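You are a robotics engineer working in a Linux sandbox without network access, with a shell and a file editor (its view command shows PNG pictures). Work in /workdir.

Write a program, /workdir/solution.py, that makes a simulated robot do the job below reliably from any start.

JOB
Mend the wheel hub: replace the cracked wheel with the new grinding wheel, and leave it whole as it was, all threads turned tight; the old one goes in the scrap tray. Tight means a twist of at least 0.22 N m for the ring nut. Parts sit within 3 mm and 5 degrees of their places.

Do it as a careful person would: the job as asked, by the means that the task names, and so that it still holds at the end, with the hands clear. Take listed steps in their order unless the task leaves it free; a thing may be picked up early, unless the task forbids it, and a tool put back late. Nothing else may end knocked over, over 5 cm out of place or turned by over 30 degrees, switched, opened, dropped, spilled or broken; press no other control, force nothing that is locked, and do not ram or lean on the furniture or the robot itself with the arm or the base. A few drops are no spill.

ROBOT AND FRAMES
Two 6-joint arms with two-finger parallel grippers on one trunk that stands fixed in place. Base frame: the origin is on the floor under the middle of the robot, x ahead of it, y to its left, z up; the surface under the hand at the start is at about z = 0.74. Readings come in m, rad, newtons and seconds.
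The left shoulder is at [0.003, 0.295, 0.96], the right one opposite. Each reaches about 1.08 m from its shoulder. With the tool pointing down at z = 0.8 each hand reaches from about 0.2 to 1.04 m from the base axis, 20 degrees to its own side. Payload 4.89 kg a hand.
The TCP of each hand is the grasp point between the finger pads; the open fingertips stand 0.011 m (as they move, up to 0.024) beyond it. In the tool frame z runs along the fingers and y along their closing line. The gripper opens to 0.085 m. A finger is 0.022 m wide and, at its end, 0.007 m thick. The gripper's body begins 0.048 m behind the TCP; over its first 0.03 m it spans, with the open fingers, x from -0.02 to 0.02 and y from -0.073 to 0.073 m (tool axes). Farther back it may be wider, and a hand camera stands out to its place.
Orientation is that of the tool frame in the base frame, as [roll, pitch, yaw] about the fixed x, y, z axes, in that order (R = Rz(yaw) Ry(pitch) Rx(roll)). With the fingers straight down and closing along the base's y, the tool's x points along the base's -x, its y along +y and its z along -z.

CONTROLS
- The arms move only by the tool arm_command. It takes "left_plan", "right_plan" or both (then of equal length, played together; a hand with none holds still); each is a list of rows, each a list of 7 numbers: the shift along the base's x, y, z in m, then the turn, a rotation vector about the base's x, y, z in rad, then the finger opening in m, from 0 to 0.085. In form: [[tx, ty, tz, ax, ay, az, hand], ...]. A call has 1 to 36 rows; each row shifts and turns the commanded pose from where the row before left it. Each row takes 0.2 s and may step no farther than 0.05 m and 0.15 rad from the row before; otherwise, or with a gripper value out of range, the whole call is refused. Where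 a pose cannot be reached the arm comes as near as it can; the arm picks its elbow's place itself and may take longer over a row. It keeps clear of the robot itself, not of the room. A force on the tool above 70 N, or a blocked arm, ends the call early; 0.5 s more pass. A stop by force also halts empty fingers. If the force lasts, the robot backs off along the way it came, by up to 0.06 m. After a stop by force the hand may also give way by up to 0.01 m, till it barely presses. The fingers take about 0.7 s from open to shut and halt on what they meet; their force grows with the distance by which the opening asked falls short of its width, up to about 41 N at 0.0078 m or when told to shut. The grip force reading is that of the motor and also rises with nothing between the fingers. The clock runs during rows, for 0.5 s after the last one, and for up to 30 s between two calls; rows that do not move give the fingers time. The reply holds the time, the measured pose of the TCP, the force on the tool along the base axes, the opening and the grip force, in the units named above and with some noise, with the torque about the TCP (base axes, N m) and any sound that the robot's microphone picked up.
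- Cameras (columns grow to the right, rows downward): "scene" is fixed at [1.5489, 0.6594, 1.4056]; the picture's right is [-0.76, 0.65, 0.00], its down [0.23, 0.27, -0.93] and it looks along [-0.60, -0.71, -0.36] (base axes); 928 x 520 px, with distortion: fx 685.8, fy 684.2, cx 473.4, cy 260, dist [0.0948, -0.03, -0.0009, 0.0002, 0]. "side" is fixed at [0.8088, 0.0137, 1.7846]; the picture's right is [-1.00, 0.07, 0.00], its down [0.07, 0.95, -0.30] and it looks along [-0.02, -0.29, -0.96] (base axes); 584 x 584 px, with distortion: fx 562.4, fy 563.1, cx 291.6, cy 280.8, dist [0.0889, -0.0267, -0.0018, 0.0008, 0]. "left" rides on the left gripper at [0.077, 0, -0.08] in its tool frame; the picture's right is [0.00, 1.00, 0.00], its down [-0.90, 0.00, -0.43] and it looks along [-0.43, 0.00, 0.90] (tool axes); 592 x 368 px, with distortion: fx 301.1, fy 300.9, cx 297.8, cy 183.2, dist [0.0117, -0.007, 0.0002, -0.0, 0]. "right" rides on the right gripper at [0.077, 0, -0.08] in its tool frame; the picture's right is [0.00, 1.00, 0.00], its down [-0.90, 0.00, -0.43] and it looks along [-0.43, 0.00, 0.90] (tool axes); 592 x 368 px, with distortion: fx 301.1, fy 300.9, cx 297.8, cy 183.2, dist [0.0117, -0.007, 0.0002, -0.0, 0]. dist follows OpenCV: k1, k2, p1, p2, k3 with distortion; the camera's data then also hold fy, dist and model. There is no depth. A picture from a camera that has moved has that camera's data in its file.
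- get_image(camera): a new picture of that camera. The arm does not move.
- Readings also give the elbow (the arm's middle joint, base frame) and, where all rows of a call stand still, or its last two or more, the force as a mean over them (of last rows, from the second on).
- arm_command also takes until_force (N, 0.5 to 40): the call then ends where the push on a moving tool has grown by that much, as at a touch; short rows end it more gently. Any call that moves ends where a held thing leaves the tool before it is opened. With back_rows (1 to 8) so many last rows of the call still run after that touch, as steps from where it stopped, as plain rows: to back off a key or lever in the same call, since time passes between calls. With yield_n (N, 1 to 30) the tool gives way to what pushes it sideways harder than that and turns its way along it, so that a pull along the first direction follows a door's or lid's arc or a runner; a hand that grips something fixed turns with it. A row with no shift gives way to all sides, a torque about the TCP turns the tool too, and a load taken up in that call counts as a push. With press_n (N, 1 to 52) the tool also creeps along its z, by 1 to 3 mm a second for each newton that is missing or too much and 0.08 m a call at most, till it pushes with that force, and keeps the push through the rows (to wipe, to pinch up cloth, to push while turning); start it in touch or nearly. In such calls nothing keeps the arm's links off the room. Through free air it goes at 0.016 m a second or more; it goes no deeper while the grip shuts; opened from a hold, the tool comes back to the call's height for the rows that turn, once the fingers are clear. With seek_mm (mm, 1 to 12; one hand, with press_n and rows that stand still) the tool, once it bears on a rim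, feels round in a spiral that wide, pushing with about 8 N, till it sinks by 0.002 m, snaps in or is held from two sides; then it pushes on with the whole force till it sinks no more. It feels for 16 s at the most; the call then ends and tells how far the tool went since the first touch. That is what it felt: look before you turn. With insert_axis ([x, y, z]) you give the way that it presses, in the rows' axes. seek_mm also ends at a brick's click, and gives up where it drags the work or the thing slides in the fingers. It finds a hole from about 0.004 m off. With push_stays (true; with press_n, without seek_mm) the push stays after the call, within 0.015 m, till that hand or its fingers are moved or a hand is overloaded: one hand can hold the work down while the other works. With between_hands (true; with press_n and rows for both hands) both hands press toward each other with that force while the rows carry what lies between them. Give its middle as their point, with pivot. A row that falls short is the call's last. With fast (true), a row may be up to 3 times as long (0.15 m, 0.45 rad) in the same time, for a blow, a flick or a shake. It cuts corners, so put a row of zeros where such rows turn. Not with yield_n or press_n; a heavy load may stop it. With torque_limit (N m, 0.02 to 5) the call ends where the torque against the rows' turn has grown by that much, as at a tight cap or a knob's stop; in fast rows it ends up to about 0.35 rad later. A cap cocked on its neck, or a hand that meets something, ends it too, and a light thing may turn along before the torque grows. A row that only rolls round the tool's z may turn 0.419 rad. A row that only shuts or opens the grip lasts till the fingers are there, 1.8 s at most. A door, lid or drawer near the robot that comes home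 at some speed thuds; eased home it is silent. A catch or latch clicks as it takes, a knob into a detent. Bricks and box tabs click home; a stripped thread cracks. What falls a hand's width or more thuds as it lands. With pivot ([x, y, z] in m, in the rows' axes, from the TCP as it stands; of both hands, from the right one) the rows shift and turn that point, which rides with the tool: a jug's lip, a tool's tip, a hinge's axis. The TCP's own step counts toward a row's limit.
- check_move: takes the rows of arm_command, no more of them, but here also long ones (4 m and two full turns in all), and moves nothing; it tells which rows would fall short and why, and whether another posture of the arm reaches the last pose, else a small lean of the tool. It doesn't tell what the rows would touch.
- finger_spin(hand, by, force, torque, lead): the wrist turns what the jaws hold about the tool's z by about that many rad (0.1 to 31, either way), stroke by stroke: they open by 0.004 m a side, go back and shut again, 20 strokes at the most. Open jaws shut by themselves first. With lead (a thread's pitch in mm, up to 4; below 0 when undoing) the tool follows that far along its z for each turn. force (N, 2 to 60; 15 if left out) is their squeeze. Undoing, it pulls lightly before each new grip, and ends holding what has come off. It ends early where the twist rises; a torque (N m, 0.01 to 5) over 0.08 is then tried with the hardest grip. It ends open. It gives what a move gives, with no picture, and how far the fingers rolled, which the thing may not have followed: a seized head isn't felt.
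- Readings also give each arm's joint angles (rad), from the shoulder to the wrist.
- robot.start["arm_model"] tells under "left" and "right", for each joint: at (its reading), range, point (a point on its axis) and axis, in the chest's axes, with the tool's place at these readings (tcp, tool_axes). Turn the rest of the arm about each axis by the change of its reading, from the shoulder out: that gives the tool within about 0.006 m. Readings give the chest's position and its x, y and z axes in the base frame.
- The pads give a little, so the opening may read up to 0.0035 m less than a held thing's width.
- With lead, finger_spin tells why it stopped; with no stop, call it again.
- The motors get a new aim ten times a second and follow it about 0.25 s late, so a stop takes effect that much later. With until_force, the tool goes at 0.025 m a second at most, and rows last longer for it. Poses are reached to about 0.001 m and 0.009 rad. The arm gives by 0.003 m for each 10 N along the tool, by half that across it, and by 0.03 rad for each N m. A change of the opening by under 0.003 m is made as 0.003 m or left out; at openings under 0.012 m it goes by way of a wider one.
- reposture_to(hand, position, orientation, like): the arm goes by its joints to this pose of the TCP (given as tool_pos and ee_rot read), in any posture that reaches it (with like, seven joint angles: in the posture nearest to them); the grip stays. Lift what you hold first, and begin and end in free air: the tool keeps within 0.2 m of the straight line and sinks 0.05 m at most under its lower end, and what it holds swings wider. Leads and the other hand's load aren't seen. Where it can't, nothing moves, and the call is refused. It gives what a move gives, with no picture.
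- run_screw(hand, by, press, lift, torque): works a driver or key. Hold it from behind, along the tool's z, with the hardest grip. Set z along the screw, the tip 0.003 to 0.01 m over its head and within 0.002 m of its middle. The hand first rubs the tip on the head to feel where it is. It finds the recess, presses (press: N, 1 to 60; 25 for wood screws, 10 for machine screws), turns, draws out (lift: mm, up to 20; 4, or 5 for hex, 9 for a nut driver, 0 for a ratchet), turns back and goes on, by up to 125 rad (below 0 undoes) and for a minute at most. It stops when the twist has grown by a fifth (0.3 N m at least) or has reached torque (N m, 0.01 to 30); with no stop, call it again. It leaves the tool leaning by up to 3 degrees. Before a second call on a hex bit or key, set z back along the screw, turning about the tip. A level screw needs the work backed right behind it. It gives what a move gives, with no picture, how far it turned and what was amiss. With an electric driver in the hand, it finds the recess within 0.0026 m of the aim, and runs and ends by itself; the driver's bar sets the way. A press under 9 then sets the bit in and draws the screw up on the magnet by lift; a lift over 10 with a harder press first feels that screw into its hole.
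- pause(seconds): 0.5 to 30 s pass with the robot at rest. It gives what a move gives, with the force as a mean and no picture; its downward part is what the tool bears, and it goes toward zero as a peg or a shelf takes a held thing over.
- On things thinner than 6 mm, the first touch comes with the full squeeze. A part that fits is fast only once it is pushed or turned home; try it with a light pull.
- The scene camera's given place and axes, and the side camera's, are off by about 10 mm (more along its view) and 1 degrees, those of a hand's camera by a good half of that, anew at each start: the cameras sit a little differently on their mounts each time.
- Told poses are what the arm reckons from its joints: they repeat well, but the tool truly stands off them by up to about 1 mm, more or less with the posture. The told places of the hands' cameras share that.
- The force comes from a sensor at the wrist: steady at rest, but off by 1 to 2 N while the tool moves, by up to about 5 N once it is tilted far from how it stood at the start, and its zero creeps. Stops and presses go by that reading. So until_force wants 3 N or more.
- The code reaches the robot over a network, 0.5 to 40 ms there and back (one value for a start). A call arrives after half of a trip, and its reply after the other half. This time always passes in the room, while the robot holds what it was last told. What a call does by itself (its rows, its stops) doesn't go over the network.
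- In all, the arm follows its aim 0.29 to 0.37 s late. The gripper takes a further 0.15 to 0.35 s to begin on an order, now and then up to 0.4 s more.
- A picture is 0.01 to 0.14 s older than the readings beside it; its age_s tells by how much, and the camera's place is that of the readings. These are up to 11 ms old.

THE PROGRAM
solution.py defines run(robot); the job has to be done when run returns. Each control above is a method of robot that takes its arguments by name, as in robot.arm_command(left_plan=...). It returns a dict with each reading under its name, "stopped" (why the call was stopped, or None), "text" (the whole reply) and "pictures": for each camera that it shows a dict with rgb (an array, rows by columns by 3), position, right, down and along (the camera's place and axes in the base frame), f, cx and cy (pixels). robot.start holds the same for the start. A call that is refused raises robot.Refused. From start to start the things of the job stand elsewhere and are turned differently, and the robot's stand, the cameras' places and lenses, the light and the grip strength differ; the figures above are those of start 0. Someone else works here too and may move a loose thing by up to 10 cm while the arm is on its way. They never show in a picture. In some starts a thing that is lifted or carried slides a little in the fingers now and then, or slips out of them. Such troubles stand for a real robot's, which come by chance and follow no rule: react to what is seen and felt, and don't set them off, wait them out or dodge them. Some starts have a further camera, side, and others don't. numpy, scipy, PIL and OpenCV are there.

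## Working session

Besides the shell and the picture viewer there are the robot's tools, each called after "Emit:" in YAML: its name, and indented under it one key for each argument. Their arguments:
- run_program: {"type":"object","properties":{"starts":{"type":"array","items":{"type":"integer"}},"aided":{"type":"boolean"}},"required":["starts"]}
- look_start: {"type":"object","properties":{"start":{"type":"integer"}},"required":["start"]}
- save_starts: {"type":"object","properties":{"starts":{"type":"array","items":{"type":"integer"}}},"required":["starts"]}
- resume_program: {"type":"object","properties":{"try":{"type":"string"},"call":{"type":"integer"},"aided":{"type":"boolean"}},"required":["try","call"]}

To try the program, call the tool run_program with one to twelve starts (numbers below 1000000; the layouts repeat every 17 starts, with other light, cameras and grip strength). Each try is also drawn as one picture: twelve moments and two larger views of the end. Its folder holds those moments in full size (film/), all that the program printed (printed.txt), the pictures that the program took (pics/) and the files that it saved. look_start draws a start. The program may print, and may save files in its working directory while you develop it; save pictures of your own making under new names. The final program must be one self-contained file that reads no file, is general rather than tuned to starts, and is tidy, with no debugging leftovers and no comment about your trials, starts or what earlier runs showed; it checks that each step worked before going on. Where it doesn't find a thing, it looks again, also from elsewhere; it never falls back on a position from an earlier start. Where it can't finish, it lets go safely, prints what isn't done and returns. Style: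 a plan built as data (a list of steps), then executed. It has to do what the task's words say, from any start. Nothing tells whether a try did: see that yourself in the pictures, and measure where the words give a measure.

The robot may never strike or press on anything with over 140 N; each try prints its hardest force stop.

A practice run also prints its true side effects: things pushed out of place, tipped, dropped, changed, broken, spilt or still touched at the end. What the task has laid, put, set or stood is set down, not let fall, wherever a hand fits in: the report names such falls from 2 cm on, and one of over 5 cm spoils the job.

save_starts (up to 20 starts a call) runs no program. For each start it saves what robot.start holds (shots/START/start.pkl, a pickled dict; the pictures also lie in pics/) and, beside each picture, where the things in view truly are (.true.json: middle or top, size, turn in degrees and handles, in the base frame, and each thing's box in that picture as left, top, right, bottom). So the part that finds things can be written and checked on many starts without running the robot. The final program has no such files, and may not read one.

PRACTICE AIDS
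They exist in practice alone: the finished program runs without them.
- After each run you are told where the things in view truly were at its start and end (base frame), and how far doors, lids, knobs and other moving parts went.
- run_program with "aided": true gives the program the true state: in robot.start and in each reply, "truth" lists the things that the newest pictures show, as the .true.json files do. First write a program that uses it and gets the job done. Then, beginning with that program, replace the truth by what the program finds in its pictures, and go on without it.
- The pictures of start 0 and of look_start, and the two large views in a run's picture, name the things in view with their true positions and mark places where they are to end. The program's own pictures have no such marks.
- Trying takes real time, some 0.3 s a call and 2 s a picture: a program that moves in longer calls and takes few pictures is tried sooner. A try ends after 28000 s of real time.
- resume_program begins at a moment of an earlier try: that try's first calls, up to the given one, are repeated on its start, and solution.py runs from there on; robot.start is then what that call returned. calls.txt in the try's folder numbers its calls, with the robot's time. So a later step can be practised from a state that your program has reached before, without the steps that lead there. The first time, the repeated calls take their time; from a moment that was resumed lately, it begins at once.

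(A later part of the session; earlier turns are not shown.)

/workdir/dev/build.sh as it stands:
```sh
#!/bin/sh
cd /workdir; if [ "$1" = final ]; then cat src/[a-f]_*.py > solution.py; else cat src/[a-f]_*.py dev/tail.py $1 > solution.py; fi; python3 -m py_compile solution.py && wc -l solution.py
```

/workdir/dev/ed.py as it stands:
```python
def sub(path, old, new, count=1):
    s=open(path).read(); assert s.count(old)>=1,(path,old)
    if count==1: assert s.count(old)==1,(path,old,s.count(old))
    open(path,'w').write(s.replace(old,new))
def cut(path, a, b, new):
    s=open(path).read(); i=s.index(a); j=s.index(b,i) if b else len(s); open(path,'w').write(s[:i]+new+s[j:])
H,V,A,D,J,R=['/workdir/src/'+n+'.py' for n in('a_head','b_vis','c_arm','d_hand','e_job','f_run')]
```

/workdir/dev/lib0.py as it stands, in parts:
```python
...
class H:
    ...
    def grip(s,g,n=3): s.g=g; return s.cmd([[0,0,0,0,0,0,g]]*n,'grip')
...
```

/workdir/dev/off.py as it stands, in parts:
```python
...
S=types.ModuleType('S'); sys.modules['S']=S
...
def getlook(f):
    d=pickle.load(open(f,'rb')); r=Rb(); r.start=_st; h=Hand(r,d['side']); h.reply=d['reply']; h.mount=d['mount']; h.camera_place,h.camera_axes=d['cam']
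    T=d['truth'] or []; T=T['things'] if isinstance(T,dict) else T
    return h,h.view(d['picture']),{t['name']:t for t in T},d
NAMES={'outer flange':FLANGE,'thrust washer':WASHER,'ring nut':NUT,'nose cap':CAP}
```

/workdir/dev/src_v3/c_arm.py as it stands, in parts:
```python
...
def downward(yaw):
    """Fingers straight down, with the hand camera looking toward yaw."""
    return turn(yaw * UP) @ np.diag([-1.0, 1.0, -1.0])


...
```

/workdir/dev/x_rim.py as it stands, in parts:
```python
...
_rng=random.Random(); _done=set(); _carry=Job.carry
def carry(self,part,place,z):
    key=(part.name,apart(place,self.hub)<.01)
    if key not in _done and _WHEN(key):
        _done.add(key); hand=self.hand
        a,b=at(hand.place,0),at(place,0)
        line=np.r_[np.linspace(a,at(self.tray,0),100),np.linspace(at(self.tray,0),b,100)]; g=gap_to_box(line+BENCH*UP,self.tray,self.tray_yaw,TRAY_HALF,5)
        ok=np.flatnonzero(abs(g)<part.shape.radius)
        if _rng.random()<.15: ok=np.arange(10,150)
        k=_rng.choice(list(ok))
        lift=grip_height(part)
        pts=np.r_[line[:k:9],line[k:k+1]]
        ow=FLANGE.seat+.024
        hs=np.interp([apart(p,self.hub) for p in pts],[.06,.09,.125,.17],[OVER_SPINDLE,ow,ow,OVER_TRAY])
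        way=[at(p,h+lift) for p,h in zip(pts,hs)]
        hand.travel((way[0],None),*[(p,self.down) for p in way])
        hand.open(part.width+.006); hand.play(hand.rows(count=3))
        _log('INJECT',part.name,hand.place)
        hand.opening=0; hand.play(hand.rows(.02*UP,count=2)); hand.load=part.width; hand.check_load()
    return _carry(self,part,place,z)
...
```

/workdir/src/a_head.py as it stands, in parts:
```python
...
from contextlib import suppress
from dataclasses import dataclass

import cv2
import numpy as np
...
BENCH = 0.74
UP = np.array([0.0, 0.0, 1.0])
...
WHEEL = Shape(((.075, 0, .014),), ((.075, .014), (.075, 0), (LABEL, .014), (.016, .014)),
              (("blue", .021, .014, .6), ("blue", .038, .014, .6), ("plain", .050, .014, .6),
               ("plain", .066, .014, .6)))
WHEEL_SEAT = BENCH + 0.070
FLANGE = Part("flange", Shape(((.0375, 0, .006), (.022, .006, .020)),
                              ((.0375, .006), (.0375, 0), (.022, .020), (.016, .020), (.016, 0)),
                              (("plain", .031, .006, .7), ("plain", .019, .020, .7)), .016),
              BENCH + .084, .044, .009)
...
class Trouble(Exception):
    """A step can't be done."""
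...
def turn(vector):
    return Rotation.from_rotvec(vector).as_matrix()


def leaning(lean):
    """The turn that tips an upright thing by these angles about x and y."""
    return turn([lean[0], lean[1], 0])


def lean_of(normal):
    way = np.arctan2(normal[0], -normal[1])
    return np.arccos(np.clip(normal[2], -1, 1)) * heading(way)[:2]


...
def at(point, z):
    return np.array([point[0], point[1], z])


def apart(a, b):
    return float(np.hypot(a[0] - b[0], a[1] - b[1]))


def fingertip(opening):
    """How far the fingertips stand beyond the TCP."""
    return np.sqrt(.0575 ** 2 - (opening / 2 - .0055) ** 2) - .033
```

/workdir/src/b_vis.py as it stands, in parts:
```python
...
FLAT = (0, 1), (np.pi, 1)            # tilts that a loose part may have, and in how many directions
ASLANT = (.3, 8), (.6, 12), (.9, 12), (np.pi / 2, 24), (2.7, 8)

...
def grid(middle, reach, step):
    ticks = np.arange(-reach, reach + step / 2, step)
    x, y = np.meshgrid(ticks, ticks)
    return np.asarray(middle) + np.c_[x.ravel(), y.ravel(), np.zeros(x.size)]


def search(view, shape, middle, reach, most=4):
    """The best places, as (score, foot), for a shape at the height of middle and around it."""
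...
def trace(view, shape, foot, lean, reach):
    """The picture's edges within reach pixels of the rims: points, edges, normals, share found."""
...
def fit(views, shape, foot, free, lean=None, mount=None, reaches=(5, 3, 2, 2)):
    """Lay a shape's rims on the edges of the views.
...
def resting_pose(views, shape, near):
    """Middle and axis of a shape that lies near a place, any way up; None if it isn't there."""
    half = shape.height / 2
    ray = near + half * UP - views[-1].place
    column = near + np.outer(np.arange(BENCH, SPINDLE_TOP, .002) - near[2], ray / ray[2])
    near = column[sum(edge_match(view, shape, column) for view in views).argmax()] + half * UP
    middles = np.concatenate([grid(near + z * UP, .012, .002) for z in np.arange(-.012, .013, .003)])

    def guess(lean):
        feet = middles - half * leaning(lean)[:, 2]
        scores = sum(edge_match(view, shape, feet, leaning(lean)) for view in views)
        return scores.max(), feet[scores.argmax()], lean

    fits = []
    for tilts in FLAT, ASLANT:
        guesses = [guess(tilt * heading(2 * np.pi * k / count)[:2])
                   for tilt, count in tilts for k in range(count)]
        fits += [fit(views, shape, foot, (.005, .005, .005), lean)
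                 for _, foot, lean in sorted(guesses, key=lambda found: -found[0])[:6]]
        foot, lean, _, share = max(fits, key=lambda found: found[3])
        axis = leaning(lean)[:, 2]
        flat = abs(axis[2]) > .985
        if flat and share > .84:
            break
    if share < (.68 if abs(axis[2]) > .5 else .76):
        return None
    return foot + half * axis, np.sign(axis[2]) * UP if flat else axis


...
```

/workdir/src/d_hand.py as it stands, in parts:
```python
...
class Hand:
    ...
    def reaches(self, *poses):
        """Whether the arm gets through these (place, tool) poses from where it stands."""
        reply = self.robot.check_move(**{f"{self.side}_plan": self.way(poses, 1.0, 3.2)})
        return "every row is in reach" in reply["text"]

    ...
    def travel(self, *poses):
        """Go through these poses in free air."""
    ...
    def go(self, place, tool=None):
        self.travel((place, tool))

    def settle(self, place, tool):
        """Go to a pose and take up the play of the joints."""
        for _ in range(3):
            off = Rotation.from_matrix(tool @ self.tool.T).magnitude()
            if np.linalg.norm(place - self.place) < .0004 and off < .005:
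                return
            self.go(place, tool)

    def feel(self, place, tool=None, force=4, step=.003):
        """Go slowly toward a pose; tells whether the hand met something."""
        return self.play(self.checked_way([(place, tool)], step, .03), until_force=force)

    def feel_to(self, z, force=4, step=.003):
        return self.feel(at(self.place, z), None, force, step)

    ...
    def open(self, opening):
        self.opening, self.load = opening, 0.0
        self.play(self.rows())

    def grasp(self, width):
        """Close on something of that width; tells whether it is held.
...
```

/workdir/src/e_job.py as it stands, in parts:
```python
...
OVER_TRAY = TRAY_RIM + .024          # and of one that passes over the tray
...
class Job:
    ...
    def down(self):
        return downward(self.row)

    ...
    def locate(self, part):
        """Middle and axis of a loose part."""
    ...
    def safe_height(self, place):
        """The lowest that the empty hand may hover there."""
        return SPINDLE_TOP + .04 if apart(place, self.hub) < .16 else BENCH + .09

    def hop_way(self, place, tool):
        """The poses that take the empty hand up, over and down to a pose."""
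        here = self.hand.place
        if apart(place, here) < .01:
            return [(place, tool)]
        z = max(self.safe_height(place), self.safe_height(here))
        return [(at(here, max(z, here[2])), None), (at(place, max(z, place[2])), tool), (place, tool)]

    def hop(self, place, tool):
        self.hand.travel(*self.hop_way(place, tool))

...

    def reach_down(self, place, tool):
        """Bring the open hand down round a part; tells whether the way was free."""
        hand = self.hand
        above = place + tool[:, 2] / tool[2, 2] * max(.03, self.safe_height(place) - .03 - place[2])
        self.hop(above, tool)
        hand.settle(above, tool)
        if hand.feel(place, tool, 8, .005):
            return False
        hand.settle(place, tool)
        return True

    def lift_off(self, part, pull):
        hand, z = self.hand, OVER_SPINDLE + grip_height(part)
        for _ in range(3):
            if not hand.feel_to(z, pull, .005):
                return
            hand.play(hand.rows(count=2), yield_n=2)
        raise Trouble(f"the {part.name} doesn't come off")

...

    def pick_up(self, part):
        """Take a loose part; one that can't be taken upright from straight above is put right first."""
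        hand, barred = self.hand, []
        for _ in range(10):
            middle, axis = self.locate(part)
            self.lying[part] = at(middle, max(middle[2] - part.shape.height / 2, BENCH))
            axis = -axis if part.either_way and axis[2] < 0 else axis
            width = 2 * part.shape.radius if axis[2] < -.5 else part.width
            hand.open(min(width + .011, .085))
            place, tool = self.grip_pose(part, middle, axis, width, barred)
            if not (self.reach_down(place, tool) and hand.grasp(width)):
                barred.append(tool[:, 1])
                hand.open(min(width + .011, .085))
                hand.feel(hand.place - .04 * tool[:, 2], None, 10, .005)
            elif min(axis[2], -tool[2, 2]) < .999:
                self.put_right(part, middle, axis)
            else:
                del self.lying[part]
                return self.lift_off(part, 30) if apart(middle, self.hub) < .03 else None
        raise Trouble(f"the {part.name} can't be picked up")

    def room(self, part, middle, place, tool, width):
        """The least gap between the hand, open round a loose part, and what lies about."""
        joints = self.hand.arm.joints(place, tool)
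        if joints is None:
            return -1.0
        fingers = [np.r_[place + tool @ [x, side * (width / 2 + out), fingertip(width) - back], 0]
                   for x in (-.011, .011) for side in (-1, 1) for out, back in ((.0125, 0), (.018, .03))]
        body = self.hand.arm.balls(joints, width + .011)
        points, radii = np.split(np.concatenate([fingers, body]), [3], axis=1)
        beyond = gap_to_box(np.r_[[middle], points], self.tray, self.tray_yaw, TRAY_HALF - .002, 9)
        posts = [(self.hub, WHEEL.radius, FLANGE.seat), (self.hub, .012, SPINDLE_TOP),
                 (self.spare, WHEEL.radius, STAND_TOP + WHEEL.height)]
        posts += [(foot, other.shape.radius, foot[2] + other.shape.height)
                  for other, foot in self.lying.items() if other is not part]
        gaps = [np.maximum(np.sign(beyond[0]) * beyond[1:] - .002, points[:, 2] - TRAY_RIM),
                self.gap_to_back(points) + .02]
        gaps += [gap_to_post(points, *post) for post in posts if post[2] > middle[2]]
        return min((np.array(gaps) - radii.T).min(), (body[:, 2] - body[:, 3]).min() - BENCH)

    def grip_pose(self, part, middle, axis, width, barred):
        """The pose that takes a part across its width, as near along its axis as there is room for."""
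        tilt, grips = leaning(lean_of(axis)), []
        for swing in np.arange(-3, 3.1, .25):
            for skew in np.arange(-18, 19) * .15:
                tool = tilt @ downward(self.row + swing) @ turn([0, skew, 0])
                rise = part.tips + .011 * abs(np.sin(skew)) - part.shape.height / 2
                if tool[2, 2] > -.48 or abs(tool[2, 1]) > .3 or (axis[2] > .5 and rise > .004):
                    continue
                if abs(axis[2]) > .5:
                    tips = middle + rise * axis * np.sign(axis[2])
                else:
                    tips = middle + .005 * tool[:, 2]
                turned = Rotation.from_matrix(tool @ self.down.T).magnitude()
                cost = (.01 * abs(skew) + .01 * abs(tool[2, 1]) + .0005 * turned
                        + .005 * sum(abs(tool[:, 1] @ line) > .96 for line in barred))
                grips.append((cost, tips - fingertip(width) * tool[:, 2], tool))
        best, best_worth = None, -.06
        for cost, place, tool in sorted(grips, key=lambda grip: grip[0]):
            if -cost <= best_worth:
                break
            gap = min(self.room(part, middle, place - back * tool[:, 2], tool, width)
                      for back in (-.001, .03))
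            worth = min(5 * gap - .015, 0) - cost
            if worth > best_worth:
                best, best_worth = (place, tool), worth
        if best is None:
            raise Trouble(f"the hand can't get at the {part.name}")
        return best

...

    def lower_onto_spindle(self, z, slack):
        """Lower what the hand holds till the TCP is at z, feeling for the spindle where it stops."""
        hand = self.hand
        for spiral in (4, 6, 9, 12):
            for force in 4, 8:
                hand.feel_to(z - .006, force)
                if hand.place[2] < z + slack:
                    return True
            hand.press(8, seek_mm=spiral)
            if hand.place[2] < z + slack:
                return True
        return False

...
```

Emit:
run_program:
  starts: [0,3,5,7,8,9]
  aided: true

```text
start 0: the program ran to its end; ended at 824 s after 499 calls; force stops 0; side effects: none; picture: runs/033_start0/film.png
truly, at the start (base frame, m): grinding wheel middle [1.09, -0.28, 0.807], turned -180.0 degrees; outer flange middle [0.85, -0.29, 0.834], turned -180.0 degrees; thrust washer middle [0.85, -0.29, 0.847], turned -180.0 degrees; ring nut middle [0.85, -0.29, 0.857], turned 180.0 degrees; nose cap middle [0.85, -0.29, 0.873], turned -180.0 degrees; cracked wheel middle [0.85, -0.29, 0.817], turned 180.0 degrees; hub tray top [0.6, -0.29, 0.744], turned -180.0 degrees; scrap tray middle [0.6, -0.29, 0.752], turned -180.0 degrees
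truly, at the end (base frame, m): 
The cap slipped out of the fingers; looking for it.
The nut slipped out of the fingers; looking for it.
The washer slipped out of the fingers; looking for it.
solution.py:1874: RuntimeWarning: invalid value encountered in arccos
  p,t=_gp(self,part,middle,axis,width,barred); _log('  GRIP lean',np.degrees(np.arccos(-t[2,2])).round(),'skew',np.degrees(np.arccos(-t[:,2]@axis)).round(),'room',round(self.room(part,middle,p,t,width),4)); return p,t
The washer slipped out of the fingers; looking for it.
The flange slipped out of the fingers; looking for it.
The new wheel is on, the hub is whole and tight, and the old wheel is in the tray.

start 3: the program ran to its end; ended at 618 s after 378 calls; force stops 0; side effects: none; picture: runs/033_start3/film.png
truly, at the start (base frame, m): grinding wheel middle [0.969, 0.431, 0.807], turned -135.0 degrees; outer flange middle [0.806, 0.255, 0.834], turned -135.0 degrees; thrust washer middle [0.806, 0.255, 0.847], turned -135.0 degrees; ring nut middle [0.806, 0.255, 0.857], turned -135.0 degrees; nose cap middle [0.806, 0.255, 0.873], turned -135.0 degrees; cracked wheel middle [0.806, 0.255, 0.817], turned -135.0 degrees; hub tray top [0.629, 0.078, 0.744], turned -135.0 degrees; scrap tray middle [0.629, 0.078, 0.752], turned -135.0 degrees
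truly, at the end (base frame, m): grinding wheel middle [0.969, 0.431, 0.807], turned -135.0 degrees; outer flange middle [0.408, -0.059, 0.75], turned -135.0 degrees; thrust washer middle [0.569, -0.099, 0.743], turned -146.0 degrees; ring nut middle [0.749, 0.208, 0.754], turned 92.0 degrees; nose cap middle [0.439, 0.024, 0.748], turned 151.0 degrees; cracked wheel middle [0.806, 0.255, 0.817], turned -135.0 degrees; hub tray top [0.607, 0.07, 0.744], turned -134.0 degrees; scrap tray middle [0.607, 0.07, 0.752], turned -134.0 degrees
The cap slipped out of the fingers; looking for it.
The nut slipped out of the fingers; looking for it.
FAILED unscrew the nut a pose is out of reach
The washer slipped out of the fingers; looking for it.
solution.py:1874: RuntimeWarning: invalid value encountered in arccos
  p,t=_gp(self,part,middle,axis,width,barred); _log('  GRIP lean',np.degrees(np.arccos(-t[2,2])).round(),'skew',np.degrees(np.arccos(-t[:,2]@axis)).round(),'room',round(self.room(part,middle,p,t,width),4)); return p,t
The flange slipped out of the fingers; looking for it.
The new wheel is on, the hub is whole and tight, and the old wheel is in the tray.

start 5: the program ran to its end; ended at 573 s after 361 calls; force stops 0; side effects: none; picture: runs/033_start5/film.png
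truly, at the start (base frame, m): grinding wheel middle [1.04, -0.23, 0.807], turned -180.0 degrees; outer flange middle [0.8, -0.24, 0.834], turned -180.0 degrees; thrust washer middle [0.8, -0.24, 0.847], turned -180.0 degrees; ring nut middle [0.8, -0.24, 0.857], turned -180.0 degrees; nose cap middle [0.8, -0.24, 0.873], turned -180.0 degrees; cracked wheel middle [0.8, -0.24, 0.817], turned -180.0 degrees; hub tray top [0.55, -0.24, 0.744], turned -180.0 degrees; leaflet middle [0.758, -0.491, 0.873], turned 175.0 degrees; scrap tray middle [0.55, -0.24, 0.752], turned -180.0 degrees
truly, at the end (base frame, m): 
The cap slipped out of the fingers; looking for it.
The nut slipped out of the fingers; looking for it.
The washer slipped out of the fingers; looking for it.
The flange slipped out of the fingers; looking for it.
The new wheel is on, the hub is whole and tight, and the old wheel is in the tray.

start 7: the program ran to its end; ended at 377 s after 254 calls; force stops 0; side effects: none; picture: runs/033_start7/film.png
truly, at the start (base frame, m): grinding wheel middle [1.09, -0.28, 0.807], turned -180.0 degrees; outer flange middle [0.85, -0.29, 0.834], turned -180.0 degrees; thrust washer middle [0.85, -0.29, 0.847], turned -180.0 degrees; ring nut middle [0.85, -0.29, 0.857], turned -180.0 degrees; nose cap middle [0.85, -0.29, 0.873], turned -180.0 degrees; cracked wheel middle [0.85, -0.29, 0.817], turned -180.0 degrees; hub tray top [0.6, -0.29, 0.744], turned -180.0 degrees; leaflet middle [0.825, -0.533, 0.873], turned -176.0 degrees; scrap tray middle [0.6, -0.29, 0.752], turned -180.0 degrees
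truly, at the end (base frame, m): grinding wheel middle [1.09, -0.28, 0.807], turned -180.0 degrees; outer flange middle [0.403, -0.398, 0.75], turned 179.0 degrees; thrust washer middle [0.363, -0.255, 0.743], turned 179.0 degrees; ring nut middle [0.432, -0.314, 0.747], turned 99.0 degrees; nose cap middle [0.428, -0.19, 0.748], turned 178.0 degrees; cracked wheel middle [0.85, -0.29, 0.817], turned -180.0 degrees; hub tray top [0.599, -0.29, 0.744], turned -180.0 degrees; scrap tray middle [0.599, -0.29, 0.752], turned -180.0 degrees; leaflet middle [0.825, -0.533, 0.873], turned -176.0 degrees
The cap slipped out of the fingers; looking for it.
The nut slipped out of the fingers; looking for it.
The washer slipped out of the fingers; looking for it.
The flange slipped out of the fingers; looking for it.
The new wheel is on, the hub is whole and tight, and the old wheel is in the tray.

start 8: the program ran to its end; ended at 881 s after 451 calls; force stops 0; side effects: none; picture: runs/033_start8/film.png
truly, at the start (base frame, m): grinding wheel middle [1.09, -0.28, 0.807], turned -180.0 degrees; outer flange middle [0.85, -0.29, 0.834], turned -180.0 degrees; thrust washer middle [0.85, -0.29, 0.847], turned -180.0 degrees; ring nut middle [0.85, -0.29, 0.857], turned -180.0 degrees; nose cap middle [0.85, -0.29, 0.873], turned -180.0 degrees; cracked wheel middle [0.85, -0.29, 0.817], turned -180.0 degrees; hub tray top [0.6, -0.29, 0.744], turned -180.0 degrees; scrap tray middle [0.6, -0.29, 0.752], turned -180.0 degrees; leaflet middle [0.749, -0.518, 0.873], turned -178.0 degrees
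truly, at the end (base frame, m): grinding wheel middle [1.09, -0.28, 0.807], turned -180.0 degrees; outer flange middle [0.355, -0.23, 0.75], turned 178.0 degrees; thrust washer middle [0.434, -0.366, 0.743], turned 168.0 degrees; ring nut middle [0.435, -0.278, 0.747], turned 70.0 degrees; nose cap middle [0.434, -0.189, 0.748], turned -49.0 degrees; cracked wheel middle [0.85, -0.29, 0.817], turned -180.0 degrees; hub tray top [0.601, -0.29, 0.744], turned -180.0 degrees; scrap tray middle [0.601, -0.29, 0.752], turned -180.0 degrees
The cap slipped out of the fingers; looking for it.
The nut slipped out of the fingers; looking for it.
The washer slipped out of the fingers; looking for it.
The flange slipped out of the fingers; looking for it.
The new wheel is on, the hub is whole and tight, and the old wheel is in the tray.

start 9: the program ran to its end; ended at 908 s after 427 calls; force stops 0; side effects: none; picture: runs/033_start9/film.png
truly, at the start (base frame, m): grinding wheel middle [1.04, -0.23, 0.807], turned -180.0 degrees; outer flange middle [0.8, -0.24, 0.834], turned -180.0 degrees; thrust washer middle [0.8, -0.24, 0.847], turned -180.0 degrees; ring nut middle [0.8, -0.24, 0.857], turned -180.0 degrees; nose cap middle [0.8, -0.24, 0.873], turned -180.0 degrees; cracked wheel middle [0.8, -0.24, 0.817], turned -180.0 degrees; hub tray top [0.55, -0.24, 0.744], turned -180.0 degrees; scrap tray middle [0.55, -0.24, 0.752], turned -180.0 degrees
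truly, at the end (base frame, m): grinding wheel middle [1.04, -0.23, 0.807], turned -180.0 degrees; outer flange middle [0.707, -0.246, 0.778], turned 143.0 degrees; thrust washer middle [0.381, -0.333, 0.743], turned 175.0 degrees; ring nut middle [0.385, -0.244, 0.747], turned 79.0 degrees; nose cap middle [0.385, -0.145, 0.748], turned 180.0 degrees; cracked wheel middle [0.8, -0.24, 0.817], turned 180.0 degrees; hub tray top [0.55, -0.24, 0.744], turned -180.0 degrees; leaflet middle [0.848, -0.487, 0.873], turned -180.0 degrees; scrap tray middle [0.55, -0.24, 0.752], turned -180.0 degrees
The cap slipped out of the fingers; looking for it.
The nut slipped out of the fingers; looking for it.
The washer slipped out of the fingers; looking for it.
solution.py:1874: RuntimeWarning: invalid value encountered in arccos
  p,t=_gp(self,part,middle,axis,width,barred); _log('  GRIP lean',np.degrees(np.arccos(-t[2,2])).round(),'skew',np.degrees(np.arccos(-t[:,2]@axis)).round(),'room',round(self.room(part,middle,p,t,width),4)); return p,t
The flange slipped out of the fingers; looking for it.
FAILED take the flange off the flange is nowhere to be seen
The new wheel is on, the hub is whole and tight, and the old wheel is in the tray.
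```

```bash
cd /workdir && sed -i 's/np.arccos(-t\[2,2\])/np.arccos(np.clip(-t[2,2],-1,1))/; s/np.arccos(-t\[:,2\]@axis)/np.arccos(np.clip(-t[:,2]@axis,-1,1))/' dev/x_rim.py; N=22 python3 dev/sum2.py 033 | sed 's/open<grasp<pick_up \[[^]]*\]/grasp/; s/np.float64//; s/^ *//' | uniq -c | sed 's/^ *1 //' | cut -c1-110 | awk '/^##|INJECT/{printf "\n%s",$0; next}{printf " | %s",$0}' | sed 's/GRIP //g; s/(look [0-9]*)//g; s/  */ /g; s/\[[-0-9., ]*\] w=/w=/g'
```

```text
## 033_start0 | tray [0.6, -0.29, 0.752]
INJECT cap [ 0.7226 -0.2909 0.8692] | true [0.744, -0.3, 0.748] t0 | POSE (([ 0.7445, -0.3001, 0.7514]), (12.0)) | lean 12.0 skew 0.0 room 0.0089 | grasp w=0.0318 | feel<put_right<pick_up [ 0.4331 -0.1942 0.7722] w=0.0318 STOP | true [0.432, -0.194, 0.748] t0 | lean 0.0 skew 0.0 room 0.0434 | grasp w=0.0318 
INJECT nut [ 0.4879 -0.2854 0.8132] | true [0.468, -0.285, 0.747] t180 | POSE (([ 0.4677, -0.2851, 0.7474]), (0.0)) | lean 0.0 skew 0.0 room 0.0167 | grasp w=0.0407 
INJECT washer [ 0.717 -0.2911 0.8585] | POSE (([ 0.7687, -0.2908, 0.7496]), (165.0)) | lean 15.0 skew nan room 0.0036 | grasp w=0.044 | POSE (([ 0.7664, -0.2853, 0.7513]), (17.0)) | lean 17.0 skew 0.0 room 0.0036 | grasp w=0.0444 | POSE (([ 0.7653, -0.2794, 0.7508]), (17.0)) | lean 17.0 skew 0.0 room 0.0055 | grasp w=0.0444 | POSE (([ 0.7653, -0.2764, 0.7513]), (164.0)) | lean 36.0 skew 26.0 room 0.0032 | grasp w=0.0444 | POSE (([ 0.7666, -0.2736, 0.7507]), (165.0)) | lean 32.0 skew 17.0 room 0.0039 | grasp w=0.05 | feel<put_right<pick_up [ 0.7428 -0.2689 0.79 ] w=0.0377 STOP | POSE (([ 0.7578, -0.2667, 0.7436]), (0.0)) | lean 9.0 skew 9.0 room 0.0069 | grasp w=0.0522 | feel<put_right<pick_up [ 0.429 -0.3746 0.7633] w=0.0522 STOP | lean 0.0 skew 0.0 room 0.018 | grasp w=0.0522 
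INJECT flange [ 0.5116 -0.2704 0.8205] | POSE (([ 0.5265, -0.2732, 0.767 ]), (19.0)) | lean 19.0 skew 0.0 room 0.0154 | grasp w=0.044 | feel<put_right<pick_up [ 0.3517 -0.2343 0.7726] w=0.044 STOP | lean 0.0 skew 0.0 room 0.0485 | grasp w=0.044 
## 033_start3 | tray [0.629, 0.078, 0.752]
INJECT cap [0.5295 0.0492 0.8142] | true [0.541, 0.065, 0.752] t180 | POSE (([0.5416, 0.0649, 0.7514]), (180.0)) | lean 60.0 skew 120.0 room 0.0109 | grasp w=0.0319 | feel<put_right<pick_up [0.4215 0.0197 0.7729] w=0.0319 STOP | tray [0.608, 0.071, 0.752] | true [0.444, 0.027, 0.756] t90 | POSE (([0.4446, 0.027 , 0.7578]), (90.0)) | lean 47.0 skew 43.0 room 0.0024 | grasp w=0.0315 | feel<put_right<pick_up [0.4291 0.0193 0.7653] w=0.0312 STOP | true [0.443, 0.024, 0.748] t0 | lean 0.0 skew 0.0 room 0.0243 | grasp w=0.0308 
INJECT nut [0.6982 0.1553 0.8441] | true [0.747, 0.206, 0.754] t160 | POSE (([0.7478, 0.2051, 0.756 ]), (159.0)) | lean 47.0 skew 26.0 room -0.0001 | <run_path>.Trouble: a pose is out of reach
INJECT washer [0.7008 0.1566 0.8452] | true [0.671, 0.126, 0.758] t28 | POSE (([0.6717, 0.1261, 0.7593]), (154.0)) | lean 26.0 skew nan room 0.0075 | grasp w=0.0513 | feel<put_right<pick_up [ 0.5689 -0.0989 0.7623] w=0.0509 STOP | true [0.568, -0.099, 0.743] t0 | lean 0.0 skew 0.0 room 0.015 | grasp w=0.0509 
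INJECT flange [0.6965 0.1536 0.847 ] | true [0.709, 0.167, 0.762] t20 | POSE (([0.7092, 0.1666, 0.7627]), (20.0)) | lean 20.0 skew 0.0 room 0.0074 | grasp w=0.0441 | feel<put_right<pick_up [ 0.4082 -0.059 0.7716] w=0.0441 STOP | true [0.408, -0.059, 0.75] t0 | lean 0.0 skew 0.0 room 0.0547 | grasp w=0.0441 
## 033_start5 | tray [0.55, -0.24, 0.752]
INJECT cap [ 0.4341 -0.1763 0.8147] | true [0.388, -0.175, 0.748] t180 | POSE (([ 0.3878, -0.1753, 0.7494]), (180.0)) | lean 60.0 skew 120.0 room 0.009 | grasp w=0.0232 | true [0.324, -0.155, 0.748] t180 | POSE (([ 0.324 , -0.1549, 0.7495]), (180.0)) | lean 60.0 skew 120.0 room 0.0091 | grasp w=0.0307 | feel<put_right<pick_up [ 0.3527 -0.144 0.7732] w=0.0307 STOP | true [0.379, -0.144, 0.756] t90 | POSE (([ 0.379 , -0.1438, 0.758 ]), (89.0)) | lean 46.0 skew 43.0 room 0.014 | grasp w=0.0307 | feel<put_right<pick_up [ 0.3621 -0.1434 0.7654] w=0.0307 STOP | true [0.376, -0.143, 0.748] t0 | lean 0.0 skew 0.0 room 0.0473 | grasp w=0.0307 
INJECT nut [ 0.4539 -0.2352 0.813 ] | true [0.493, -0.235, 0.751] t180 | POSE (([ 0.4933, -0.2352, 0.752 ]), (180.0)) | lean 0.0 skew 0.0 room 0.0278 | grasp w=0.0409 
INJECT washer [ 0.4603 -0.2916 0.8108] | POSE (([ 0.4705, -0.2921, 0.7602]), (155.0)) | lean 25.0 skew 0.0 room 0.01 | grasp w=0.0443 | POSE (([ 0.4753, -0.2879, 0.7487]), (180.0)) | lean 0.0 skew 0.0 room 0.003 | grasp w=0.0515 
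INJECT flange [ 0.5517 -0.2396 0.8204] | POSE (([ 0.5521, -0.2395, 0.7554]), (0.0)) | lean 0.0 skew 0.0 room 0.0387 | grasp w=0.044 
## 033_start7 | tray [0.6, -0.29, 0.752]
INJECT cap [ 0.5575 -0.2652 0.8148] | true [0.557, -0.265, 0.752] t0 | POSE (([ 0.5572, -0.2651, 0.7525]), (0.0)) | lean 0.0 skew 0.0 room 0.0267 | grasp w=0.0321 
INJECT nut [ 0.5124 -0.3026 0.8131] | true [0.523, -0.3, 0.751] t0 | POSE (([ 0.5234, -0.3006, 0.7518]), (180.0)) | lean 0.0 skew 0.0 room 0.0131 | grasp w=0.0416 
INJECT washer [ 0.615 -0.2903 0.8108] | true [0.615, -0.29, 0.747] t0 | POSE (([ 0.6154, -0.2897, 0.7469]), (0.0)) | lean 0.0 skew 0.0 room 0.034 | grasp w=0.0521 
INJECT flange [ 0.5895 -0.2973 0.8204] | true [0.587, -0.299, 0.754] t0 | POSE (([ 0.5877, -0.2994, 0.7549]), (0.0)) | lean 0.0 skew 0.0 room 0.0348 | grasp w=0.044 
## 033_start8 | tray [0.6, -0.29, 0.752]
INJECT cap [ 0.4928 -0.2255 0.8147] | true [0.432, -0.22, 0.748] t180 | POSE (([ 0.4321, -0.2198, 0.7484]), (180.0)) | lean 60.0 skew 120.0 room 0.004 | grasp w=0.0312 | feel<put_right<pick_up [ 0.4279 -0.2077 0.7742] w=0.0312 STOP | true [0.428, -0.182, 0.756] t90 | 7 POSE None | POSE (([ 0.4284, -0.1808, 0.7552]), (87.0)) | lean 61.0 skew 26.0 room 0.0054 | grasp w=0.032 | feel<put_right<pick_up [ 0.4327 -0.1972 0.7674] w=0.032 STOP | true [0.435, -0.19, 0.748] t0 | lean 0.0 skew 0.0 room 0.0389 | grasp w=0.0316 
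INJECT nut [ 0.5126 -0.2832 0.8137] | true [0.545, -0.273, 0.751] t180 | POSE (([ 0.5455, -0.2732, 0.751 ]), (0.0)) | lean 0.0 skew 0.0 room 0.0268 | grasp w=0.0417 
INJECT washer [ 0.7012 -0.29 0.8388] | true [0.686, -0.29, 0.759] t29 | POSE (([ 0.6858, -0.2901, 0.761 ]), (28.0)) | lean 28.0 skew 0.0 room 0.0045 | grasp w=0.0507 | feel<put_right<pick_up [ 0.4346 -0.3655 0.763 ] w=0.0507 STOP | true [0.434, -0.365, 0.743] t0 | lean 0.0 skew 0.0 room 0.0246 | grasp w=0.0503 
INJECT flange [ 0.6997 -0.2898 0.8447] | true [0.725, -0.289, 0.766] t27 | POSE (([ 0.7254, -0.2894, 0.7669]), (27.0)) | lean 18.0 skew 9.0 room 0.008 | grasp w=0.0441 | feel<put_right<pick_up [ 0.3511 -0.2301 0.7733] w=0.0441 STOP | true [0.355, -0.23, 0.75] t0 | lean 0.0 skew 0.0 room 0.0478 | grasp w=0.0441 
## 033_start9 | tray [0.55, -0.24, 0.752]
INJECT cap [ 0.6468 -0.2397 0.8359] | true [0.561, -0.24, 0.752] t0 | POSE (([ 0.5612, -0.2396, 0.7525]), (0.0)) | lean 0.0 skew 0.0 room 0.0422 | grasp w=0.0321 
INJECT nut [ 0.659 -0.2399 0.8512] | true [0.675, -0.24, 0.761] t90 | POSE (([ 0.6743, -0.2401, 0.763 ]), (90.0)) | lean 12.0 skew 77.0 room 0.0069 | grasp w=0.0412 | feel<put_right<pick_up [ 0.374 -0.2396 0.7693] w=0.0412 STOP | true [0.383, -0.247, 0.747] t0 | POSE (([ 0.3832, -0.2469, 0.7476]), (0.0)) | lean 0.0 skew 0.0 room 0.0422 | grasp w=0.0412 
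INJECT washer [ 0.6371 -0.2398 0.8196] | true [0.632, -0.239, 0.758] t27 | POSE (([ 0.6325, -0.2394, 0.7594]), (155.0)) | lean 25.0 skew nan room 0.0085 | grasp w=0.0517 | feel<put_right<pick_up [ 0.3822 -0.3329 0.7639] w=0.0517 STOP | true [0.381, -0.333, 0.743] t0 | lean 0.0 skew 0.0 room 0.0111 | grasp w=0.0517 
INJECT flange [ 0.692 -0.2397 0.8785] | true [0.707, -0.246, 0.778] t76 | 7 POSE None | <run_path>.Trouble: the flange is nowhere to be seen
```

```bash
cd /workdir && python3 - <<'E'
import sys; sys.path.insert(0,'dev')
from ed import *
sub(V,'''ASLANT = (.3, 8), (.6, 12), (.9, 12), (np.pi / 2, 24), (2.7, 8)''','''ASLANT = (.3, 8), (.6, 12), (.9, 12), (1.25, 18), (np.pi / 2, 24), (1.9, 18), (2.3, 12), (2.7, 8)''')
cut(J,'''    def pick_up(self, part):''','''    def room(self''','''    def pick_up(self, part):
        """Take a loose part from straight above, after putting it right if it lies badly."""
        hand, barred = self.hand, []
        for _ in range(10):
            middle, axis = self.locate(part)
            self.lying[part] = at(middle, max(middle[2] - part.shape.height / 2, BENCH))
            axis = -axis if part.either_way and axis[2] < 0 else axis
            width = part.width if axis[2] > .5 else 2 * part.shape.radius
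            hand.open(min(width + .011, .085))
            place, tool = self.grip_pose(part, middle, axis, width, barred)
            if not (self.reach_down(place, tool) and hand.grasp(width)):
                barred.append(tool[:, 1])
                hand.open(min(width + .011, .085))
                hand.feel(hand.place - .04 * tool[:, 2], None, 10, .005)
                continue
            held = tool.T @ (middle - place), tool.T @ axis
            self.lift_clear(part, middle)
            if min(axis[2], -tool[2, 2]) > .999:
                del self.lying[part]
                return
            self.put_right(part, *held)
        raise Trouble(f"the {part.name} can't be picked up")

    def lift_clear(self, part, middle):
        """Get a part off the spindle, or out from under the wheel's rim."""
        hand, distance = self.hand, apart(middle, self.hub)
        under = WHEEL.radius + part.shape.radius + .005 - distance
        if distance < .03:
            self.lift_off(part, 30)
        elif under > 0 and middle[2] < WHEEL_SEAT:
            hand.feel_to(hand.place[2] + .026, 6, .005)
            hand.feel(hand.place + at(middle - self.hub, 0) * under / distance, None, 6, .005)

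''')
cut(J,'''    def grip_pose(self''','''    def lower_onto_spindle(''','''    def grips(self, part, middle, axis, width):
        """The (place, tool) poses, not too far aslant, that take a part across its width."""
        tilt, (_, bottom, top) = leaning(lean_of(axis)), part.shape.solids[0]
        for swing, skew in product(np.arange(-3, 3.1, .25), np.arange(-18, 19) * .15):
            tool = tilt @ downward(self.row + swing) @ turn([0, skew, 0])
            rise = part.tips + .011 * abs(np.sin(skew)) - .005 * np.hypot(*axis[:2])
            if abs(axis[2]) > .5:
                tips = middle + (rise - part.shape.height / 2) * np.sign(axis[2]) * axis
            else:
                tips = middle + (bottom + top - part.shape.height) / 2 * axis + .005 * tool[:, 2]
            if tool[2, 2] < -.48 and abs(tool[2, 1]) < .3 and rise < part.shape.height - .001:
                yield tips - fingertip(width) * tool[:, 2], tool

    def grip_pose(self, part, middle, axis, width, barred):
        """The grip that is nearest along the part's axis, has room and isn't along a barred line."""
        def cost(grip):
            tool = grip[1]
            skew = np.arccos(np.clip(-tool[:, 2] @ axis, -1, 1))
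            turned = Rotation.from_matrix(tool @ self.down.T).magnitude()
            return (skew + abs(tool[2, 1]) + .05 * turned
                    + .5 * sum(abs(tool[:, 1] @ line) > .96 for line in barred))

        best, least = None, 6.0
        for place, tool in sorted(self.grips(part, middle, axis, width), key=cost):
            price = cost((place, tool))
            if price >= least:
                break
            gap = min(self.room(part, middle, place - back * tool[:, 2], tool, width)
                      for back in (-.001, .02, .04))
            price += 500 * max(.003 - gap, 0)
            if price < least and self.hand.reaches(*self.hop_way(self.above(place, tool), tool),
                                                   (place, tool)):
                best, least = (place, tool), price
        if best is None:
            raise Trouble(f"the hand can't get at the {part.name}")
        return best

    def put_right(self, part, offset, axis):
        """Lay a part down on its spot, as upright as the hand can turn it.

        offset and axis are its middle and its axis in the tool's axes.
        """
        hand, spot, shape = self.hand, self.spots[part], part.shape
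        skew = np.arctan2(axis[0], -axis[2])
        high = max(OVER_TRAY + shape.radius, hand.place[2] + .02)
        hand.feel_to(high, 15, .005)
        for slant in np.linspace(np.clip(skew, -1, 1), 0, 11):
            tilt = abs(skew - slant)
            middle = spot + (shape.radius * np.sin(tilt) + shape.height / 2 * abs(np.cos(tilt))) * UP
            tools = [downward(self.row + swing) @ turn([0, slant, 0])
                     for swing in np.arange(-2.5, 2.6, .25)]
            for tool in sorted(tools, key=lambda tool: -np.trace(tool @ hand.tool.T)):
                place = middle - tool @ offset
                way = [(at(place, high), tool), (place + .015 * UP, tool), (place - .008 * UP, tool)]
                if self.room(part, middle, place, tool, hand.load) > .004 and hand.reaches(*way):
                    hand.travel(*way[:2])
                    hand.feel(*way[2], 3, .002)
                    hand.open(min(hand.load + .018, .085))
                    hand.go(hand.place - .04 * tool[:, 2])
                    self.lying[part] = spot if tilt < .1 else at(hand.place, BENCH)
                    return
        raise Trouble(f"there is no way to lay the {part.name} down")

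''')
cut(J,'''    def reach_down(self, place, tool):''','''    def lift_off(''','''    def above(self, place, tool):
        """From where the hand comes down to a pose, along its fingers."""
        return place + tool[:, 2] / tool[2, 2] * max(.03, self.safe_height(place) - .03 - place[2])

    def reach_down(self, place, tool):
        """Bring the open hand down round a part; tells whether the way was free."""
        hand = self.hand
        self.hop(self.above(place, tool), tool)
        hand.settle(self.above(place, tool), tool)
        if hand.feel(place, tool, 8, .005):
            return False
        hand.settle(place, tool)
        return True

''')
sub(H,'''from dataclasses import dataclass
''','''from dataclasses import dataclass
from itertools import product
''')
E
cat > dev/t19.py <<'E'
from off import *
for run,ns,name in [('033_start9',None,'outer flange'),('033_start8',None,'nose cap')]:
    d=f'/workdir/runs/{run}'; part=NAMES[name]
    L=[l for l in open(d+'/log.txt').read().split('\n') if l.startswith(('LOOK','=='))]
    on=False; pair=[]
    for l in L:
        if l.startswith('=='): on=name.split()[1] in l; continue
        if not on: continue
        if 'confirm' not in l: pair=[]; continue
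        pair.append(int(l.split()[1]))
        if len(pair)==2:
            looks=[getlook(f'{d}/look{n:02d}.pkl') for n in pair]; n0=pair[0]; pair=[]
            vs=[x[1] for x in looks]; T=looks[1][2].get(name)
            dist=T and apart(T['centre'],looks[1][0].place)
            if not T or dist>.04: print(run,n0,'far',looks[1][0].place); continue
            h=search(vs[1],part.shape,at(looks[1][0].place,looks[1][0].place[2]-.12),.03,1)
            f0=S.fit; sh=[]
            def fit2(*a,**k): r=f0(*a,**k); sh.append(round(r[3],2)); return r
            S.fit=fit2; r=resting_pose(vs,part.shape,h[0][1]); S.fit=f0
            print(run,n0,T['centre'],T['tilt'],h,r,sh,flush=True)
E
cd dev; python3 t19.py
```

```text
033_start9 21 far [ 0.8794 -0.2244  0.9166]
033_start9 24 far [ 0.8579 -0.1972  0.9178]
033_start9 27 far [ 0.8294 -0.2711  0.9169]
033_start9 29 [0.707, -0.246, 0.778] 76 [(0.386038395860549, array([ 0.6904, -0.247 ,  0.7968]))] None [0.38, 0.36, 0.76, 0.47, 0.47, 0.43, 0.39, 0.44]
033_start9 32 [0.707, -0.246, 0.778] 76 [(0.3825684653152011, array([ 0.6973, -0.2441,  0.7971]))] None [0.32, 0.32, 0.51, 0.4, 0.44, 0.39, 0.47, 0.43]
033_start9 36 [0.707, -0.246, 0.778] 76 [(0.4495794155869079, array([ 0.6897, -0.247 ,  0.7971]))] None [0.37, 0.36, 0.48, 0.35, 0.36, 0.43, 0.44, 0.41]
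033_start9 38 far [ 0.8123 -0.2288  0.9435]
033_start9 42 [0.707, -0.246, 0.778] 76 [(0.38422225196516196, array([ 0.6886, -0.2412,  0.797 ]))] None [0.34, 0.35, 0.42, 0.34, 0.44, 0.63, 0.37, 0.38]
033_start9 45 [0.707, -0.246, 0.778] 76 [(0.31925275223905236, array([ 0.6902, -0.2568,  0.7971]))] None [0.21, 0.19, 0.23, 0.23, 0.27, 0.28, 0.21, 0.22]
033_start9 49 far [ 0.8879 -0.4215  0.9389]
033_start8 8 [0.432, -0.22, 0.748] 180 [(0.8098629002436122, array([ 0.4267, -0.2204,  0.7584]))] (array([ 0.4321, -0.2198,  0.7484]), array([-0., -0., -1.])) [0.98, 0.71]
033_start8 11 [0.428, -0.182, 0.756] 90 [(0.5257275836449206, array([ 0.4236, -0.1851,  0.7579]))] None [0.56, 0.57, 0.76, 0.7, 0.63, 0.61, 0.62, 0.57]
033_start8 13 far [ 0.5124 -0.1946  0.8599]
033_start8 16 far [ 0.5074 -0.2427  0.8785]
033_start8 20 far [ 0.511  -0.3834  0.8782]
033_start8 22 far [ 0.5106 -0.3815  0.8783]
033_start8 25 far [ 0.5145 -0.1949  0.86  ]
033_start8 27 far [ 0.6879 -0.2036  0.8774]
033_start8 30 [0.428, -0.182, 0.756] 90 [(0.5011259836432086, array([ 0.4307, -0.1832,  0.741 ]))] (array([ 0.4284, -0.1808,  0.7552]), array([0.2466, 0.9677, 0.052 ])) [0.54, 0.64, 0.81, 0.64, 0.58, 0.7, 0.58, 0.5]
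```

```bash
cd /workdir && python3 - <<'E'
import sys; sys.path.insert(0,'dev')
from ed import *
sub(V,'''        fits += [fit(views, shape, foot, (.005, .005, .005), lean)
                 for _, foot, lean in sorted(guesses, key=lambda found: -found[0])[:6]]
        foot, lean, _, share = max(fits, key=lambda found: found[3])
''','''        fits += [fit(views, shape, foot, (.005, .005, .005), lean, reaches=(8, 5, 3, 2))
                 for _, foot, lean in sorted(guesses, key=lambda found: -found[0])[:12]]
        foot, lean, _, _ = max(fits, key=lambda found: found[3])
        foot, lean, _, share = fit(views, shape, foot, (.005, .005, .005), lean)
''')
sub(V,'''else .76):''','''else .73):''')
sub(V,'''    middles = np.concatenate([grid(near + z * UP, .012, .002) for z in np.arange(-.012, .013, .003)])
''','''    span = max(.012, shape.radius / 2)
    middles = np.concatenate([grid(near + z * UP, span, span / 6) for z in np.linspace(-span, span, 9)])
''')
E
cd dev; python3 t19.py | grep -v far
cd ..; python3 - <<'E'
s=open('dev/x_rim.py').read()
s=s.replace("        k=_rng.choice","        if part is FLANGE: ok=np.flatnonzero((abs(g)>.008)&(abs(g)<.03)&(np.arange(200)<100))\n        k=_rng.choice")
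open('dev/x_rim.py','w').write(s)
E
dev/build.sh dev/x_rim.py
```

```text
033_start9 29 [0.707, -0.246, 0.778] 76 [(0.386038395860549, array([ 0.6904, -0.247 ,  0.7968]))] (array([ 0.7072, -0.246 ,  0.7792]), array([-0.9705, -0.0524,  0.2354])) [0.41, 0.34, 0.4, 0.79, 0.59, 0.6, 0.42, 0.48, 0.52, 0.46, 0.46, 0.5, 0.42, 0.47, 0.49, 0.79]
033_start9 32 [0.707, -0.246, 0.778] 76 [(0.3825684653152011, array([ 0.6973, -0.2441,  0.7971]))] (array([ 0.7074, -0.2461,  0.7788]), array([-0.9716, -0.0484,  0.2317])) [0.35, 0.31, 0.36, 0.5, 0.5, 0.83, 0.47, 0.5, 0.52, 0.45, 0.48, 0.41, 0.45, 0.3, 0.39, 0.83]
033_start9 36 [0.707, -0.246, 0.778] 76 [(0.4495794155869079, array([ 0.6897, -0.247 ,  0.7971]))] (array([ 0.7075, -0.246 ,  0.7789]), array([-0.9711, -0.0529,  0.2329])) [0.38, 0.37, 0.38, 0.83, 0.42, 0.43, 0.56, 0.49, 0.44, 0.46, 0.41, 0.43, 0.41, 0.35, 0.45, 0.84]
033_start9 42 [0.707, -0.246, 0.778] 76 [(0.38422225196516196, array([ 0.6886, -0.2412,  0.797 ]))] (array([ 0.7074, -0.2458,  0.7781]), array([-0.9694, -0.0554,  0.239 ])) [0.38, 0.38, 0.38, 0.83, 0.49, 0.37, 0.6, 0.34, 0.47, 0.45, 0.39, 0.41, 0.4, 0.42, 0.42, 0.83]
033_start9 45 [0.707, -0.246, 0.778] 76 [(0.31925275223905236, array([ 0.6902, -0.2568,  0.7971]))] None [0.22, 0.18, 0.23, 0.33, 0.29, 0.31, 0.27, 0.28, 0.21, 0.28, 0.19, 0.23, 0.3, 0.25, 0.25, 0.33]
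033_start8 8 [0.432, -0.22, 0.748] 180 [(0.8098629002436122, array([ 0.4267, -0.2204,  0.7584]))] (array([ 0.4321, -0.2198,  0.7484]), array([-0., -0., -1.])) [0.98, 0.7, 0.98]
033_start8 11 [0.428, -0.182, 0.756] 90 [(0.5257275836449206, array([ 0.4236, -0.1851,  0.7579]))] (array([ 0.429 , -0.1802,  0.7543]), array([0.2762, 0.9569, 0.0896])) [0.6, 0.56, 0.62, 0.76, 0.71, 0.62, 0.62, 0.62, 0.58, 0.62, 0.6, 0.61, 0.76, 0.54, 0.6, 0.76]
033_start8 30 [0.428, -0.182, 0.756] 90 [(0.5011259836432086, array([ 0.4307, -0.1832,  0.741 ]))] (array([ 0.4284, -0.1808,  0.7552]), array([0.246 , 0.9679, 0.052 ])) [0.54, 0.65, 0.64, 0.81, 0.64, 0.58, 0.81, 0.58, 0.51, 0.54, 0.57, 0.58, 0.63, 0.57, 0.51, 0.81]
1904 solution.py
```

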